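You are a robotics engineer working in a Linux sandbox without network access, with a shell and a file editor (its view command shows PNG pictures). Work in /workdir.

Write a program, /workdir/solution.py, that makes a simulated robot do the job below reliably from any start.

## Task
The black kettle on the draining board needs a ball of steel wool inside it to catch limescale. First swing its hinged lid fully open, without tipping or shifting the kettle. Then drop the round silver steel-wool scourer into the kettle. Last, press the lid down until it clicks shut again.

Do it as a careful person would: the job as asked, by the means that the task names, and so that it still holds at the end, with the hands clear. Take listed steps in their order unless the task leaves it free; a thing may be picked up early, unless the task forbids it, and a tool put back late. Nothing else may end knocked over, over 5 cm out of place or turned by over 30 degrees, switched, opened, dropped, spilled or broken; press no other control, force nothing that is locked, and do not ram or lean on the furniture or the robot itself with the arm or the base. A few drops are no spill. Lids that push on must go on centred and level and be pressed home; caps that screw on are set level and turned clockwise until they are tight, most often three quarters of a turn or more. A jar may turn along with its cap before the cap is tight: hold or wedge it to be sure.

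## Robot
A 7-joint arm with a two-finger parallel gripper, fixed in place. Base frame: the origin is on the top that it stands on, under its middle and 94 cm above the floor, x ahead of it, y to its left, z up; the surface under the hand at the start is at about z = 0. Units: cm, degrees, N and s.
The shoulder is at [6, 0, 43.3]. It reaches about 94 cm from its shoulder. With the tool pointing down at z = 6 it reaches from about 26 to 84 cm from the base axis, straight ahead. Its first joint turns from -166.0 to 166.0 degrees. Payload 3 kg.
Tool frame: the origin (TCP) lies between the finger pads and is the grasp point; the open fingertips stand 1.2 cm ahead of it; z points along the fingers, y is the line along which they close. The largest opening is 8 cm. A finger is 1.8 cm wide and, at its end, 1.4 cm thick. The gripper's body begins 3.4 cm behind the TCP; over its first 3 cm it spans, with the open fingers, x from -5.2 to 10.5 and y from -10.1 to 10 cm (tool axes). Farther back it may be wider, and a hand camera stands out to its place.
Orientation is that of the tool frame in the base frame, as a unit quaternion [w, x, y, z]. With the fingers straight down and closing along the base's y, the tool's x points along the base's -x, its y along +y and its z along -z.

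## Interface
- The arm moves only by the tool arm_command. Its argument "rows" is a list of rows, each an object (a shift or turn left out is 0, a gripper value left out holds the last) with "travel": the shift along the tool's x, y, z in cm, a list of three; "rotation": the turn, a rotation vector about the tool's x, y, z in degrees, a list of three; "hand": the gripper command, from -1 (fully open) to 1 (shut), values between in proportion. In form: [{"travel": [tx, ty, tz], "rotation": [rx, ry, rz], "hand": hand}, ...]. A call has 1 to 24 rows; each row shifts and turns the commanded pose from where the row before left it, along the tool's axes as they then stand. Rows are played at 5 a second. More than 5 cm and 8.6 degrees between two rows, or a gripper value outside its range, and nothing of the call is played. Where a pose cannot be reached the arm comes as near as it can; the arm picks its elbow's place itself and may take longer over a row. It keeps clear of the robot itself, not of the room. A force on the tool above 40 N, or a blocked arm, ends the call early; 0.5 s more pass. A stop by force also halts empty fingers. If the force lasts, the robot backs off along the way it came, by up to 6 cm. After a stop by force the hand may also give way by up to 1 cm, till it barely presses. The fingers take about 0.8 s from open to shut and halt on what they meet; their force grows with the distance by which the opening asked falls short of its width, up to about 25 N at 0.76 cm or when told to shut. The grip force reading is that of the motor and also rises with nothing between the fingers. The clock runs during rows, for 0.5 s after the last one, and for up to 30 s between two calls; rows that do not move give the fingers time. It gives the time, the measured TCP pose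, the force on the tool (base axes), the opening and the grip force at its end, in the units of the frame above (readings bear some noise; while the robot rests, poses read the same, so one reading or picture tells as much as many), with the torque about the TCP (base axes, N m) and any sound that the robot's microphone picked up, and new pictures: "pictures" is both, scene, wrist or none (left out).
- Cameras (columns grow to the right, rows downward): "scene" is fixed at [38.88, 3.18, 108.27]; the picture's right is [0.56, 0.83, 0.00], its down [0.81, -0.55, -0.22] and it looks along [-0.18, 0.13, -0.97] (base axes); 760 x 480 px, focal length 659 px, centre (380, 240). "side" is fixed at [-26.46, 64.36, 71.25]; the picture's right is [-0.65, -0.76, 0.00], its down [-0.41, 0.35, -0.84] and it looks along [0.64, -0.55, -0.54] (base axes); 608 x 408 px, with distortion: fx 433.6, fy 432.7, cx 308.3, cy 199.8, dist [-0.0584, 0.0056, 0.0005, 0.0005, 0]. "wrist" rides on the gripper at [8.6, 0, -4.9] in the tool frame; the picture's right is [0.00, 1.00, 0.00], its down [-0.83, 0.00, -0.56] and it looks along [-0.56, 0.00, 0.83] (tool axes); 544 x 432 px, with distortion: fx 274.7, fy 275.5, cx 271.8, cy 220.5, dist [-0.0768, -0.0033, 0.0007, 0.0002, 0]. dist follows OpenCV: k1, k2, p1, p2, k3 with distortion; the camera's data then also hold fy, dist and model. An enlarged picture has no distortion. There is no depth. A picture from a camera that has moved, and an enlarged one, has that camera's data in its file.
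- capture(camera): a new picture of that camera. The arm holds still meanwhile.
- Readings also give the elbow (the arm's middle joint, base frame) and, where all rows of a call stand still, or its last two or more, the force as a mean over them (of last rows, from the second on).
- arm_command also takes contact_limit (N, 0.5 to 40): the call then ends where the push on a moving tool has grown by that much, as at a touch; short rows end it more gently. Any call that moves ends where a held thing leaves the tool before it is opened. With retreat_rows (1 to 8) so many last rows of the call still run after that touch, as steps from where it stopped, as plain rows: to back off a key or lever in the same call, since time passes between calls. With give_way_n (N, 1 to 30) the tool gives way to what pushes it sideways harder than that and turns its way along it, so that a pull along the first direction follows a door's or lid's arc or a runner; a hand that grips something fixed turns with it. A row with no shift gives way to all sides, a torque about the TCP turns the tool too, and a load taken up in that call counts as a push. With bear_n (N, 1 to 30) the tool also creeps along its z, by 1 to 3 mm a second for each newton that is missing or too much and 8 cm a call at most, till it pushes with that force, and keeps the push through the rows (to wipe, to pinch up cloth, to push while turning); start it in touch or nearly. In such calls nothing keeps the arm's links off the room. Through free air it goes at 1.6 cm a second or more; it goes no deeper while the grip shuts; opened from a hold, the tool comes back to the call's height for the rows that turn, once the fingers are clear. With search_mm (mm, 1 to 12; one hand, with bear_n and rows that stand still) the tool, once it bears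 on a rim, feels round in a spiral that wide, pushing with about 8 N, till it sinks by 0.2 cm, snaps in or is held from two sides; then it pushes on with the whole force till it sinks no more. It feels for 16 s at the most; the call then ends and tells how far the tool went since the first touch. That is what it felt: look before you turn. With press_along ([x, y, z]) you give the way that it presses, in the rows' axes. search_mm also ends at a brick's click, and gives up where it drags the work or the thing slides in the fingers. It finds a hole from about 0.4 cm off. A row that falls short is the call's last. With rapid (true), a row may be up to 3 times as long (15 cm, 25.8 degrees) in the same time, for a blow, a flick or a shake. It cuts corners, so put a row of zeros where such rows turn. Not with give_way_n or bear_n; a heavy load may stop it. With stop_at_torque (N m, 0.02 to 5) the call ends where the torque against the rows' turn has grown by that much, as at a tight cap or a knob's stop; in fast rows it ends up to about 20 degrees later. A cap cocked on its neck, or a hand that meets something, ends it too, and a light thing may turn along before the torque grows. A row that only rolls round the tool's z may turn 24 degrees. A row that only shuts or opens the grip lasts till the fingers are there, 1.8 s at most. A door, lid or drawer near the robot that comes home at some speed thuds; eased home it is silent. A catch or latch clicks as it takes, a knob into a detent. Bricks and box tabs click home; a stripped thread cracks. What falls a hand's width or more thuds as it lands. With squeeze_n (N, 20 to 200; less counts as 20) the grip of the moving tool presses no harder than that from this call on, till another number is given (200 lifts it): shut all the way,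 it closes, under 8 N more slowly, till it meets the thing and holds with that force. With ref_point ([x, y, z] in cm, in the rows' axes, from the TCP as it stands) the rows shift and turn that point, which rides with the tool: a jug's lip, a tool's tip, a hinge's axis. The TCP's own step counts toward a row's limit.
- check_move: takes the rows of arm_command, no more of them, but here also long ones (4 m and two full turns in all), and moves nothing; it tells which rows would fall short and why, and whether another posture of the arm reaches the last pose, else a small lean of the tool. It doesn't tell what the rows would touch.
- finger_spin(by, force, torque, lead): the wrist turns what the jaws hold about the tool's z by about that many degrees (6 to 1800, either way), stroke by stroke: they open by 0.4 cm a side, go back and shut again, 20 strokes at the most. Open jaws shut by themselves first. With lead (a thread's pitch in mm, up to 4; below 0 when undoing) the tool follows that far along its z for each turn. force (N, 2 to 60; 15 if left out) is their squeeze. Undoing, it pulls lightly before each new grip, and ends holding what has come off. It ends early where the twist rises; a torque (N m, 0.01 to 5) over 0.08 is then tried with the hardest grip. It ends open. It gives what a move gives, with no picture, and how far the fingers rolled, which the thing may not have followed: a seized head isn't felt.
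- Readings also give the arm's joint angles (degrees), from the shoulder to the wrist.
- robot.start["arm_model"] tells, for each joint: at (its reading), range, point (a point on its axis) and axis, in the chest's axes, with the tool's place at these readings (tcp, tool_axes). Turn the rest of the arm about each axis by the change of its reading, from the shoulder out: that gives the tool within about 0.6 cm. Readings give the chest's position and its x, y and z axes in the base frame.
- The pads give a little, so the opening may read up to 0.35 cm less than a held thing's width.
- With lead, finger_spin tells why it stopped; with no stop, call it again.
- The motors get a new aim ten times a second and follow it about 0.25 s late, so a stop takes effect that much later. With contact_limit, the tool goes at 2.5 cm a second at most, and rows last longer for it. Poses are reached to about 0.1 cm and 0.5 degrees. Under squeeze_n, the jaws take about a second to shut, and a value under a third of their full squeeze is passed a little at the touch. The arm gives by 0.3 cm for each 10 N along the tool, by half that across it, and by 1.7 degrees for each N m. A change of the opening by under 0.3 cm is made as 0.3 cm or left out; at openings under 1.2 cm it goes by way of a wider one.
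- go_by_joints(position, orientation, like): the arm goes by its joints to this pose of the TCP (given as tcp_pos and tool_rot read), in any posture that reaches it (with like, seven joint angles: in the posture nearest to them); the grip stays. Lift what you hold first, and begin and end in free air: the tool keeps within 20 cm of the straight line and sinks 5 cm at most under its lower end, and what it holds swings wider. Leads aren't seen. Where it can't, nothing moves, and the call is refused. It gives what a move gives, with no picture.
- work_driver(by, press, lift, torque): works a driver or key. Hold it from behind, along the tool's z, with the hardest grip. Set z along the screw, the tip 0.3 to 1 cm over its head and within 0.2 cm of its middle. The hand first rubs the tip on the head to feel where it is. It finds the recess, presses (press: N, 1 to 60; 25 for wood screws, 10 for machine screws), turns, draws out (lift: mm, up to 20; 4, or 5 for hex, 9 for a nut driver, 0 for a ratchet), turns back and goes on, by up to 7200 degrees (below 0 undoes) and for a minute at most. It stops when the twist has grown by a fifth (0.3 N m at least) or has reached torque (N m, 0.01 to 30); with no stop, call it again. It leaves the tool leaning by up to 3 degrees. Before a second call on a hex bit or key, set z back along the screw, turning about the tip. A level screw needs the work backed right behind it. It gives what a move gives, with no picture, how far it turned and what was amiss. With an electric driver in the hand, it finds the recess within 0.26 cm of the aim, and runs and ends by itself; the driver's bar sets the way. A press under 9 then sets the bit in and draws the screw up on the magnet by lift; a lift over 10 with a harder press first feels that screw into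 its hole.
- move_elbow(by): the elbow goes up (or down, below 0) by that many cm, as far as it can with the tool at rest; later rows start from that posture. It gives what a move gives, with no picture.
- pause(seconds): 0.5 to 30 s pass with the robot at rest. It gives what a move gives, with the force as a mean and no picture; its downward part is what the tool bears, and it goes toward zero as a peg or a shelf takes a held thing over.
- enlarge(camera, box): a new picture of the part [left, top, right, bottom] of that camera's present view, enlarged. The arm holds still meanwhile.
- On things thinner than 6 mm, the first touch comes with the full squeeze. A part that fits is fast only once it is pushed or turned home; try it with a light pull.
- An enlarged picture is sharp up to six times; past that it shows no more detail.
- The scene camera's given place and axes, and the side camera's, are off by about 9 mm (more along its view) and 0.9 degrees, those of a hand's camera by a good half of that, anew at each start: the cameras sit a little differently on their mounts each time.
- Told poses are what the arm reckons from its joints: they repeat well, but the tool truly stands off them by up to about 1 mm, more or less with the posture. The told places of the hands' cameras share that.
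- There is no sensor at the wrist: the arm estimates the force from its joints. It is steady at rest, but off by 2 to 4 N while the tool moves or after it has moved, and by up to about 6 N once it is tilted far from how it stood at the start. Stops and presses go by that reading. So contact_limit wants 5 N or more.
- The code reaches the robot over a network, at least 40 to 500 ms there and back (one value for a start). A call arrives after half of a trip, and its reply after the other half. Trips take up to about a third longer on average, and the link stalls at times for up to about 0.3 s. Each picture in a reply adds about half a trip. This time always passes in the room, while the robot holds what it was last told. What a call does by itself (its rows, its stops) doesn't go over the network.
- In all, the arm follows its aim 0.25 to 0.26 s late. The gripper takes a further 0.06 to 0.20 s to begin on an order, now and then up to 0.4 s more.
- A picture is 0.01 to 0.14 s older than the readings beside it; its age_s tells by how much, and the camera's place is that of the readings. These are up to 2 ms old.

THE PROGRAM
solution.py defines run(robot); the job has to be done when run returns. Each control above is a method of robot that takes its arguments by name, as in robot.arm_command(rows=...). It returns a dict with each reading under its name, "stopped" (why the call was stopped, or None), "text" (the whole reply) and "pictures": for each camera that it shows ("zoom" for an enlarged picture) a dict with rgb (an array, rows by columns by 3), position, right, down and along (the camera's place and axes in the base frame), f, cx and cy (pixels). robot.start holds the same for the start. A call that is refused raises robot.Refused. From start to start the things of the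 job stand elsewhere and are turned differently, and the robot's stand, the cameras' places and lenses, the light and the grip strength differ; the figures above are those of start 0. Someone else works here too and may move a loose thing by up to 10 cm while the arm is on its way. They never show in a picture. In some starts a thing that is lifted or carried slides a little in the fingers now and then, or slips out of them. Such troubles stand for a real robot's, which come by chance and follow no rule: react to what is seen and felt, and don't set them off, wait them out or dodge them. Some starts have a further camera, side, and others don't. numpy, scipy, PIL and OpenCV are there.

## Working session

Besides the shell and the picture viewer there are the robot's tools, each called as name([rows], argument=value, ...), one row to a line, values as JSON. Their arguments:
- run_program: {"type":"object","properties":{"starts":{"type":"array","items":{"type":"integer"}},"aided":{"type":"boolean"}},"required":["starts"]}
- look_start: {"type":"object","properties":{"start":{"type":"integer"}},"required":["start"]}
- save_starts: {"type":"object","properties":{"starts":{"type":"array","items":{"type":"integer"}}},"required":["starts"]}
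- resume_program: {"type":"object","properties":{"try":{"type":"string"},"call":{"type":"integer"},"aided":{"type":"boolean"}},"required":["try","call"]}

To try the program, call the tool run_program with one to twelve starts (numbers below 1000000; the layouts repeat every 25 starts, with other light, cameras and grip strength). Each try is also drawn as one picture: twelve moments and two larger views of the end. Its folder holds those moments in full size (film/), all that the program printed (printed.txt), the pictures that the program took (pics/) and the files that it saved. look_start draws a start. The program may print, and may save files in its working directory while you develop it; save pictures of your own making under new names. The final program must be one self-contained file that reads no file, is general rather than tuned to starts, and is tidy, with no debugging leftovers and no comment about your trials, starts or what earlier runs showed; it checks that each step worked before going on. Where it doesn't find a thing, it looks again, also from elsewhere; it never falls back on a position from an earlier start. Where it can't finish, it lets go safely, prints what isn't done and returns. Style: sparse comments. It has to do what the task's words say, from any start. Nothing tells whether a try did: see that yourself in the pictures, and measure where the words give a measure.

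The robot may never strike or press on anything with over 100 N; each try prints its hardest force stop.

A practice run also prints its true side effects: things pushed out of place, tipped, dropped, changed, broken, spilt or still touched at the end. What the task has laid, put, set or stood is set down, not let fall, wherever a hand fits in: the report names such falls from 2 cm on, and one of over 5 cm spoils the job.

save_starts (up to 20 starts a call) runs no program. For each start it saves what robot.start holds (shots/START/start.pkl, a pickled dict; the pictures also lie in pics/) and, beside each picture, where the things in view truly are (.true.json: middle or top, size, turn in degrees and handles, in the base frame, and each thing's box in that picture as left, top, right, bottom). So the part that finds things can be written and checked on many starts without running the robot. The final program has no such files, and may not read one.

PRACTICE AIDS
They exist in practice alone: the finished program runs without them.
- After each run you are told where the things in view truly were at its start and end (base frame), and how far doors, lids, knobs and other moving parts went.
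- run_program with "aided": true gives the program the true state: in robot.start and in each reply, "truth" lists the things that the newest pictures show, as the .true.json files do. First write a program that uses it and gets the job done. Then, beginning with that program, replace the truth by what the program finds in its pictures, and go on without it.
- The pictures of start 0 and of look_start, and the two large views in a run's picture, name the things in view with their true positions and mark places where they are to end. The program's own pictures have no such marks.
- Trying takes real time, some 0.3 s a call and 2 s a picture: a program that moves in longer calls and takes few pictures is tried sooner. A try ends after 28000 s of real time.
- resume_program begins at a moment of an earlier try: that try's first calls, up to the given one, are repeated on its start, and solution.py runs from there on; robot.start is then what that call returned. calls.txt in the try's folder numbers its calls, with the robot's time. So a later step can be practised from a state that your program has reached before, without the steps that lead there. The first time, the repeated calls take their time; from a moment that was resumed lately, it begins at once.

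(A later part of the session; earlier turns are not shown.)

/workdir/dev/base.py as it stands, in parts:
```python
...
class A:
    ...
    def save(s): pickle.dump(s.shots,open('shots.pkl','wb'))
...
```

```bash
cd /workdir; cmp solution.py runs/029_start184/solution.py && echo same; wc -c runs/029_*/printed.txt | tail -13; cut -c1-170 runs/029_start181/calls.txt
```

```text
same
0 runs/029_start173/printed.txt
0 runs/029_start174/printed.txt
0 runs/029_start175/printed.txt
0 runs/029_start176/printed.txt
0 runs/029_start177/printed.txt
0 runs/029_start178/printed.txt
0 runs/029_start179/printed.txt
0 runs/029_start180/printed.txt
0 runs/029_start181/printed.txt
0 runs/029_start182/printed.txt
0 runs/029_start183/printed.txt
0 runs/029_start184/printed.txt
0 total
1 1.2 s arm_command
2 1.3 s capture
3 2.6 s arm_command
4 2.7 s capture
5 2.9 s capture
6 5.5 s go_by_joints
7 5.6 s capture
8 8.0 s go_by_joints
9 8.1 s capture
10 13.0 s go_by_joints
11 13.1 s capture
12 16.3 s go_by_joints
13 16.4 s capture
14 19.6 s arm_command
15 26.4 s go_by_joints
16 26.5 s capture
17 29.0 s arm_command
18 29.1 s capture
19 31.2 s arm_command
20 32.4 s arm_command
21 37.0 s arm_command
22 38.8 s arm_command
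23 41.0 s arm_command
24 42.6 s go_by_joints
25 42.7 s capture
26 44.0 s arm_command
27 47.2 s go_by_joints
28 49.4 s go_by_joints
29 49.5 s capture
30 52.3 s go_by_joints
31 52.4 s capture
32 62.4 s go_by_joints
33 64.0 s go_by_joints
34 65.0 s go_by_joints
35 65.9 s go_by_joints
36 66.0 s capture
37 67.1 s go_by_joints
38 68.1 s go_by_joints
39 68.2 s capture
40 69.3 s go_by_joints
41 70.4 s go_by_joints
42 70.5 s capture
43 71.7 s go_by_joints
44 72.8 s go_by_joints
45 72.9 s capture
46 74.1 s go_by_joints
47 75.2 s go_by_joints
48 76.2 s go_by_joints
49 77.3 s go_by_joints
50 78.3 s go_by_joints
51 79.3 s go_by_joints
52 80.3 s go_by_joints
53 81.2 s go_by_joints
54 81.3 s capture
55 81.5 s capture
56 81.7 s capture
57 82.5 s arm_command
58 84.2 s go_by_joints
59 84.3 s capture
60 87.5 s go_by_joints
61 87.6 s capture
62 92.0 s go_by_joints
63 93.1 s go_by_joints
64 94.1 s go_by_joints
65 94.2 s capture
66 95.3 s go_by_joints
67 96.3 s go_by_joints
68 96.4 s capture
69 97.5 s go_by_joints
70 98.6 s go_by_joints
71 98.7 s capture
72 99.8 s go_by_joints
73 100.9 s go_by_joints
74 101.0 s capture
75 101.8 s arm_command
76 104.8 s arm_command
77 106.3 s arm_command
78 108.2 s arm_command
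79 109.2 s go_by_joints
80 110.3 s go_by_joints
81 111.3 s go_by_joints
82 112.4 s go_by_joints
83 113.4 s go_by_joints
84 114.5 s go_by_joints
85 115.5 s go_by_joints
86 116.5 s go_by_joints
87 121.4 s go_by_joints
88 123.7 s go_by_joints
89 123.8 s capture
90 129.6 s arm_command
91 130.8 s arm_command
92 133.2 s arm_command
93 135.0 s go_by_joints
94 135.1 s capture
95 136.4 s arm_command
96 140.7 s go_by_joints
97 140.8 s capture
98 143.3 s arm_command
99 143.4 s capture
100 145.5 s arm_command
101 146.7 s arm_command
102 151.3 s arm_command
103 152.5 s arm_command
104 154.7 s arm_command
105 156.4 s arm_command
106 158.6 s go_by_joints
107 158.7 s capture
108 162.4 s arm_command
109 163.4 s arm_command
110 164.4 s arm_command
111 165.4 s arm_command
112 166.4 s arm_command
113 167.4 s arm_command
114 168.4 s arm_command
115 169.4 s arm_command
116 170.4 s arm_command
117 171.4 s arm_command
118 172.4 s arm_command
119 173.4 s arm_command
120 174.4 s arm_command
121 175.4 s arm_command
122 178.8 s arm_command
```

View /workdir/runs/029_start181/film.png

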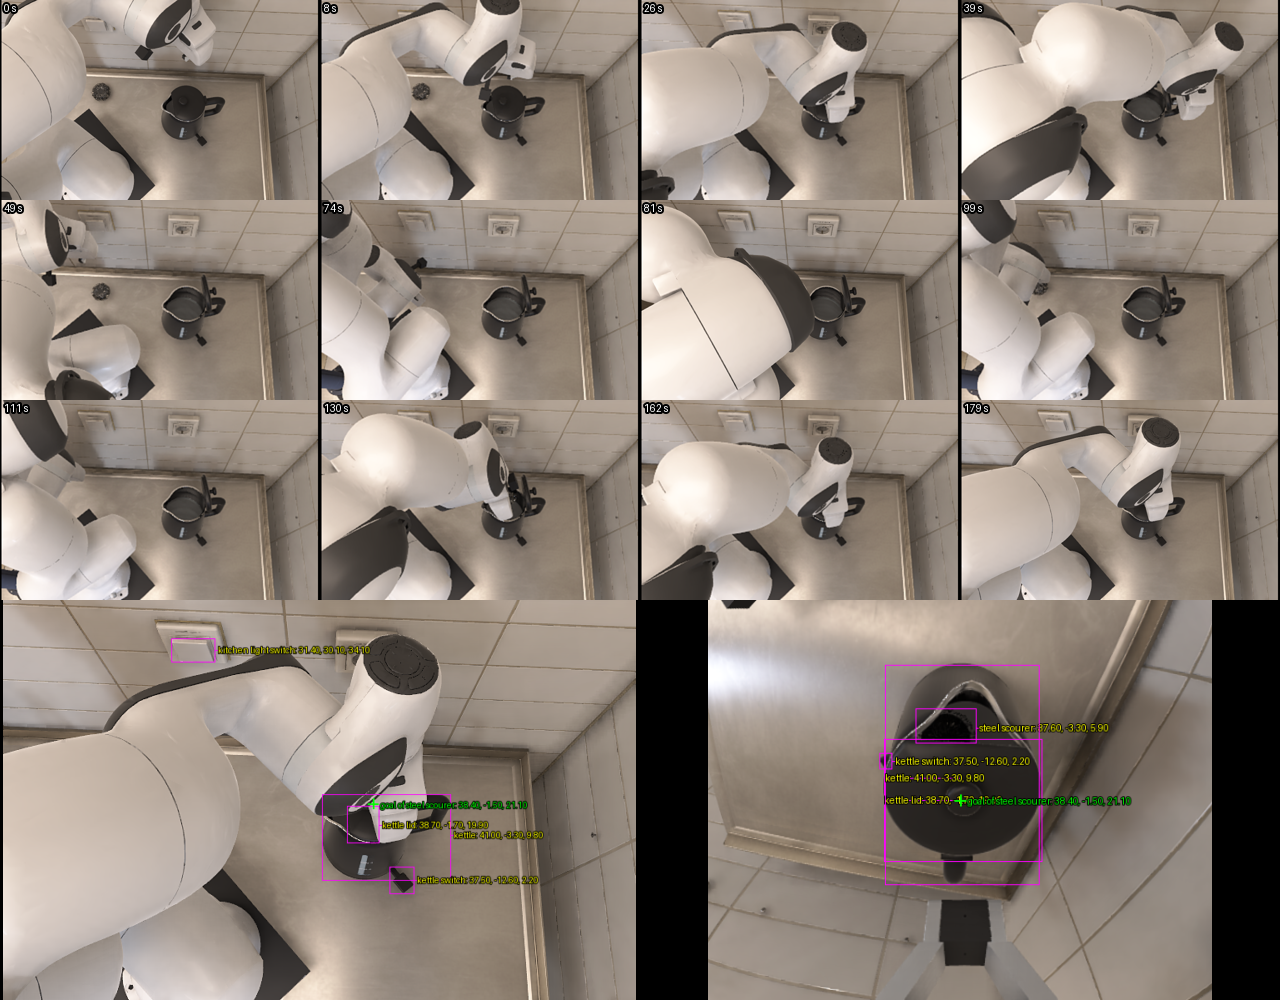

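```bash
cd /workdir; python3 - <<'E'
import glob,re
for d in sorted(glob.glob('runs/028_*')+glob.glob('runs/029_*')):
    L=[l.split() for l in open(d+'/calls.txt') if l.strip()]
    s=''.join({'arm_command':'a','capture':'C','go_by_joints':'j','pause':'P'}.get(l[3],'?') for l in L)
    print(d[5:],len(s),'afresh@',[m.start()+1 for m in re.finditer('CC',s) if m.start()>6],'pauses',s.count('P'))
    print('   ',s)
E
ls runs/029_start181/pics | grep png | tr '\n' ' '
```

```text
028_start161 105 afresh@ [45] pauses 0
    aCaCCjCjCjCjCajCaCaaaaajCajjCjCjjCjCjCjCjjjjCCCajCjCjjCjCjCjCaaaajjjjjjCaaaajCajCaCaaaaaajCaaaaaaaaaaaaaa
028_start163 93 afresh@ [] pauses 0
    aCaCCjjCjjCjjCjCajjCaCaaaaajjCajCjCjjCjCjjCjjCaaaajjjjjjjjCaaajjCajjCaCaaaaaajjCaaaaaaaaaaaaa
028_start164 86 afresh@ [] pauses 0
    aCaCCjjCjjCjCjjCajCaCaaaaajCajCjCjjCjCjCjCaaaajjjjjjCaaajCajCaCaaaaaajCaaaaaaaaaaaaaaa
028_start165 100 afresh@ [] pauses 0
    aCaCCjjCjjCjjCjjCajCaCaaaaajjCajjjCjCjjjCjjCjjCjjCaaaajjjjjjjjjjjCaaajCajCaCaaaaaajCaaaaaaaaaaaaaaaa
028_start166 80 afresh@ [] pauses 0
    aCaCCjCjCjCjCajCaCaaaaajCajjCjCjjCjCjCjCaaaajjjjjCaaajCajCaCaaaaaajCaaaaaaaaaaaa
028_start167 105 afresh@ [45] pauses 0
    aCaCCjCjCjCjCajCaCaaaaajjCajCjCjjCjCjCjCjjjjCCCajCjCjjCjCjCjCaaaajjjjjCaaajCajjCaCaaaaaajCaaaaaaaaaaaaaaa
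028_start168 109 afresh@ [45] pauses 0
    aCaCCjCjCjCjjCajCaCaaaaajCajCjCjjCjCjCjCjjjjCCCajCjCjjCjCjCjCaaaajjjjjjCaaajCajjCaCaaaaaajjjjCaaaaaaaaaaaaaaa
028_start169 104 afresh@ [18] pauses 0
    aCaCCjCjjCjjjCjCjCCjCjjCjCjjjCajjCaCaaaaajjCajCjCjjCjCjCjCaaaajjjjjjCaaajCajjjCaCaaaaaajCaaaaaaaaaaaaaaa
028_start170 109 afresh@ [49] pauses 0
    aCaCCjjCjCjCjjCajCaCaaaaajCajCjCjjjjCjCjCjCjjjjjCCCajjCjCjjCjCjCjCaaaajjjjjjCaaajCajCaCaaaaaajCaaaaaaaaaaaaaa
028_start171 105 afresh@ [] pauses 0
    aCaCCjjjCjjCjjCjjjCajjCaCaaaaajCajjjjCjCjjCjjCjjCjjCaaaajjjjjjjjjjjjCaaaajCajCaCaaaaaajjCaaaaaaaaaaaaaaaa
028_start172 115 afresh@ [49] pauses 0
    aCaCCjjCjjCjjCjCajjCaCaaaaajCajjCjCjjCjCjCjCjjjjCCCajCjCjjjjCjCjCjCaaaajjjjjjjjjCaaajjCajjjCaCaaaaaajjCaaaaaaaaaaaa
029_start173 89 afresh@ [] pauses 0
    aCaCCjjCjjCjCjCajCaCaaaaajjCajjCjCjjCjCjCjCaaaajjjjjjCaaajjCajCaCaaaaaajCaaaaaaaaaaaaaaaa
029_start174 99 afresh@ [] pauses 0
    aCaCCjjCjCjCjCajCaCaaaaajCajjjjCjCjjCjCjjjCjjCjjCjjCaaaajjjjjjjjjjCaaajCajCaCaaaaaajjCaaaaaaaaaaaaa
029_start175 87 afresh@ [] pauses 0
    aCaCCjCjjCjCjCajCaCaaaaajCajjCjCjjCjCjCjCaaaajjjjjCaaaajCajCaCaaaaaajCaaaaaaaaaaaaaaaaa
029_start176 83 afresh@ [] pauses 0
    aCaCCjCjCjCjCajCaCaaaaajCajCjCjjCjCjCjCaaaajjjjjjCaaajCajCaCaaaaaajCaaaaaaaaaaaaaaa
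029_start177 104 afresh@ [44] pauses 0
    aCaCCjCjCjCjCajCaCaaaaajCajCjCjjCjCjCjCjjjjCCCajCjCjjjCjjCjCjCaaaajjjjjjjCaaajCajCaCaaaaaajCaaaaaaaaaaaa
029_start178 83 afresh@ [] pauses 0
    aCaCCjCjjCjCjCajCaCaaaaajjCajCjCjjCjCjCjCaaaajjjjjjCaaajCajjCaCaaaaaajCaaaaaaaaaaaa
029_start179 89 afresh@ [] pauses 0
    aCaCCjCjjCjCjCajjCaCaaaaajjCajjCjCjjCjCjjCjjCaaaajjjjjjjjCaaajjCajjCaCaaaaaajCaaaaaaaaaaa
029_start180 102 afresh@ [] pauses 0
    aCaCCjCjCjCjjCajjjjCaCaaaaajjjCajCjCjCjCjjCjCjjCjjCaaaajjjjjjjjCaaajjCajjjjCaCaaaaaajjjCaaaaaaaaaaaaaa
029_start181 122 afresh@ [54] pauses 0
    aCaCCjCjCjCjCajCaCaaaaajCajjCjCjjjjCjjCjjCjjCjjjjjjjjCCCajCjCjjjCjjCjjCjjCaaaajjjjjjjjjjCaaajCajCaCaaaaaajCaaaaaaaaaaaaaaa
029_start182 86 afresh@ [] pauses 0
    aCaCCjCjCjCjCajCaCaaaaajCajjCjCjjCjCjCjCaaaajjjjjjCaaajjCajjCaCaaaaaajjCaaaaaaaaaaaaaa
029_start183 107 afresh@ [45] pauses 0
    aCaCCjCjCjCjCajCaCaaaaajjCajCjCjjCjCjCjCjjjjCCCajCjCjjjCjCjCjCaaaajjjjjjjCaaaajCajjCaCaaaaaajCaaaaaaaaaaaaa
029_start184 102 afresh@ [] pauses 0
    aCaCCjCjCjCjCajCaCaaaaajCajjCjjCjjjjCjjjCjjjCjjCaaaajjjjjjjjjjjjjjCaaajCajjCaCaaaaaajCaaaaaaaaaaaaaaaa
000_scene.png 000_side.png 000_wrist.png 002_wrist.png 004_wrist.png 005_scene.png 007_wrist.png 010_wrist.png 013_wrist.png 015_wrist.png 020_wrist.png 022_wrist.png 031_wrist.png 037_wrist.png 039_wrist.png 045_wrist.png 049_wrist.png 052_wrist.png 055_wrist.png 066_scene.png 067_side.png 068_wrist.png 071_wrist.png 074_wrist.png 079_wrist.png 082_wrist.png 086_wrist.png 089_wrist.png 107_wrist.png 113_wrist.png 117_wrist.png 119_wrist.png 128_wrist.png 
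```

```bash
cd /workdir; python3 - <<'E'
import glob,os,json
from PIL import Image, ImageDraw
runs=['028_start161','028_start167','028_start168','028_start170','028_start172','029_start177','029_start181','029_start183']
W,H=272,216
sheet=Image.new('RGB',(W*6,H*3+H),'white')
for i,r in enumerate(runs):
    fs=sorted(glob.glob(f'runs/{r}/pics/*.png'))
    k=[j for j,f in enumerate(fs) if 'scene' in f][2]
    pre=[f for f in fs[:k] if 'wrist' in f][-3:]
    for c,f in enumerate(pre):
        im=Image.open(f).convert('RGB').resize((W,H))
        ImageDraw.Draw(im).text((3,3),r[4:]+' '+os.path.basename(f),fill='yellow')
        sheet.paste(im,((i%2*3+c)*W,(i//2)*H))
sheet.save('/tmp/aborts.png')
E
```

```text
(no output)
```

View /tmp/aborts.png

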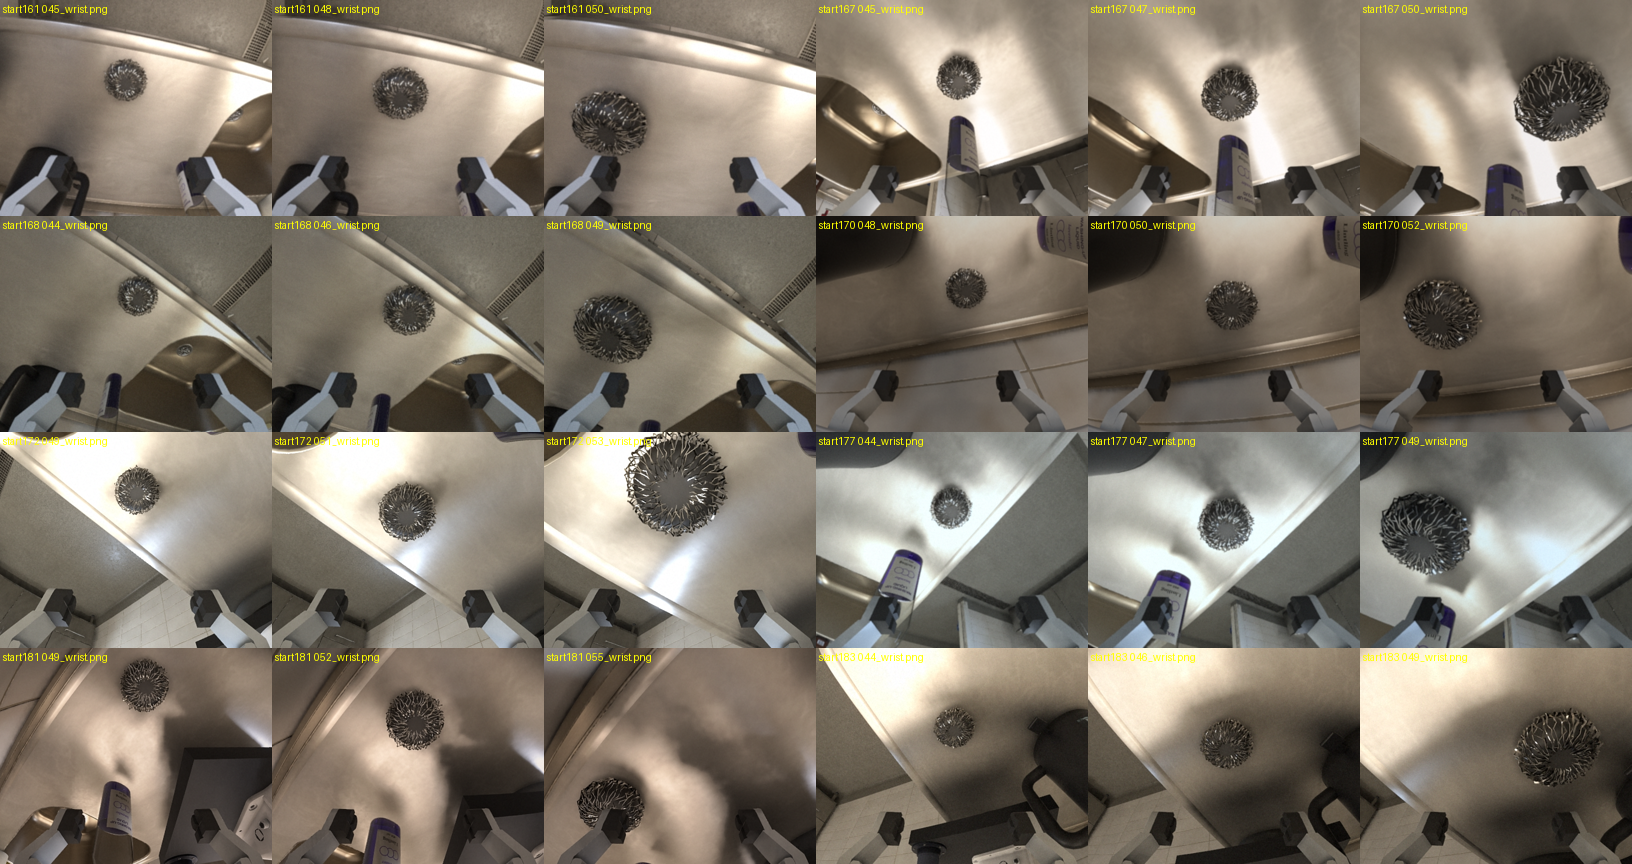

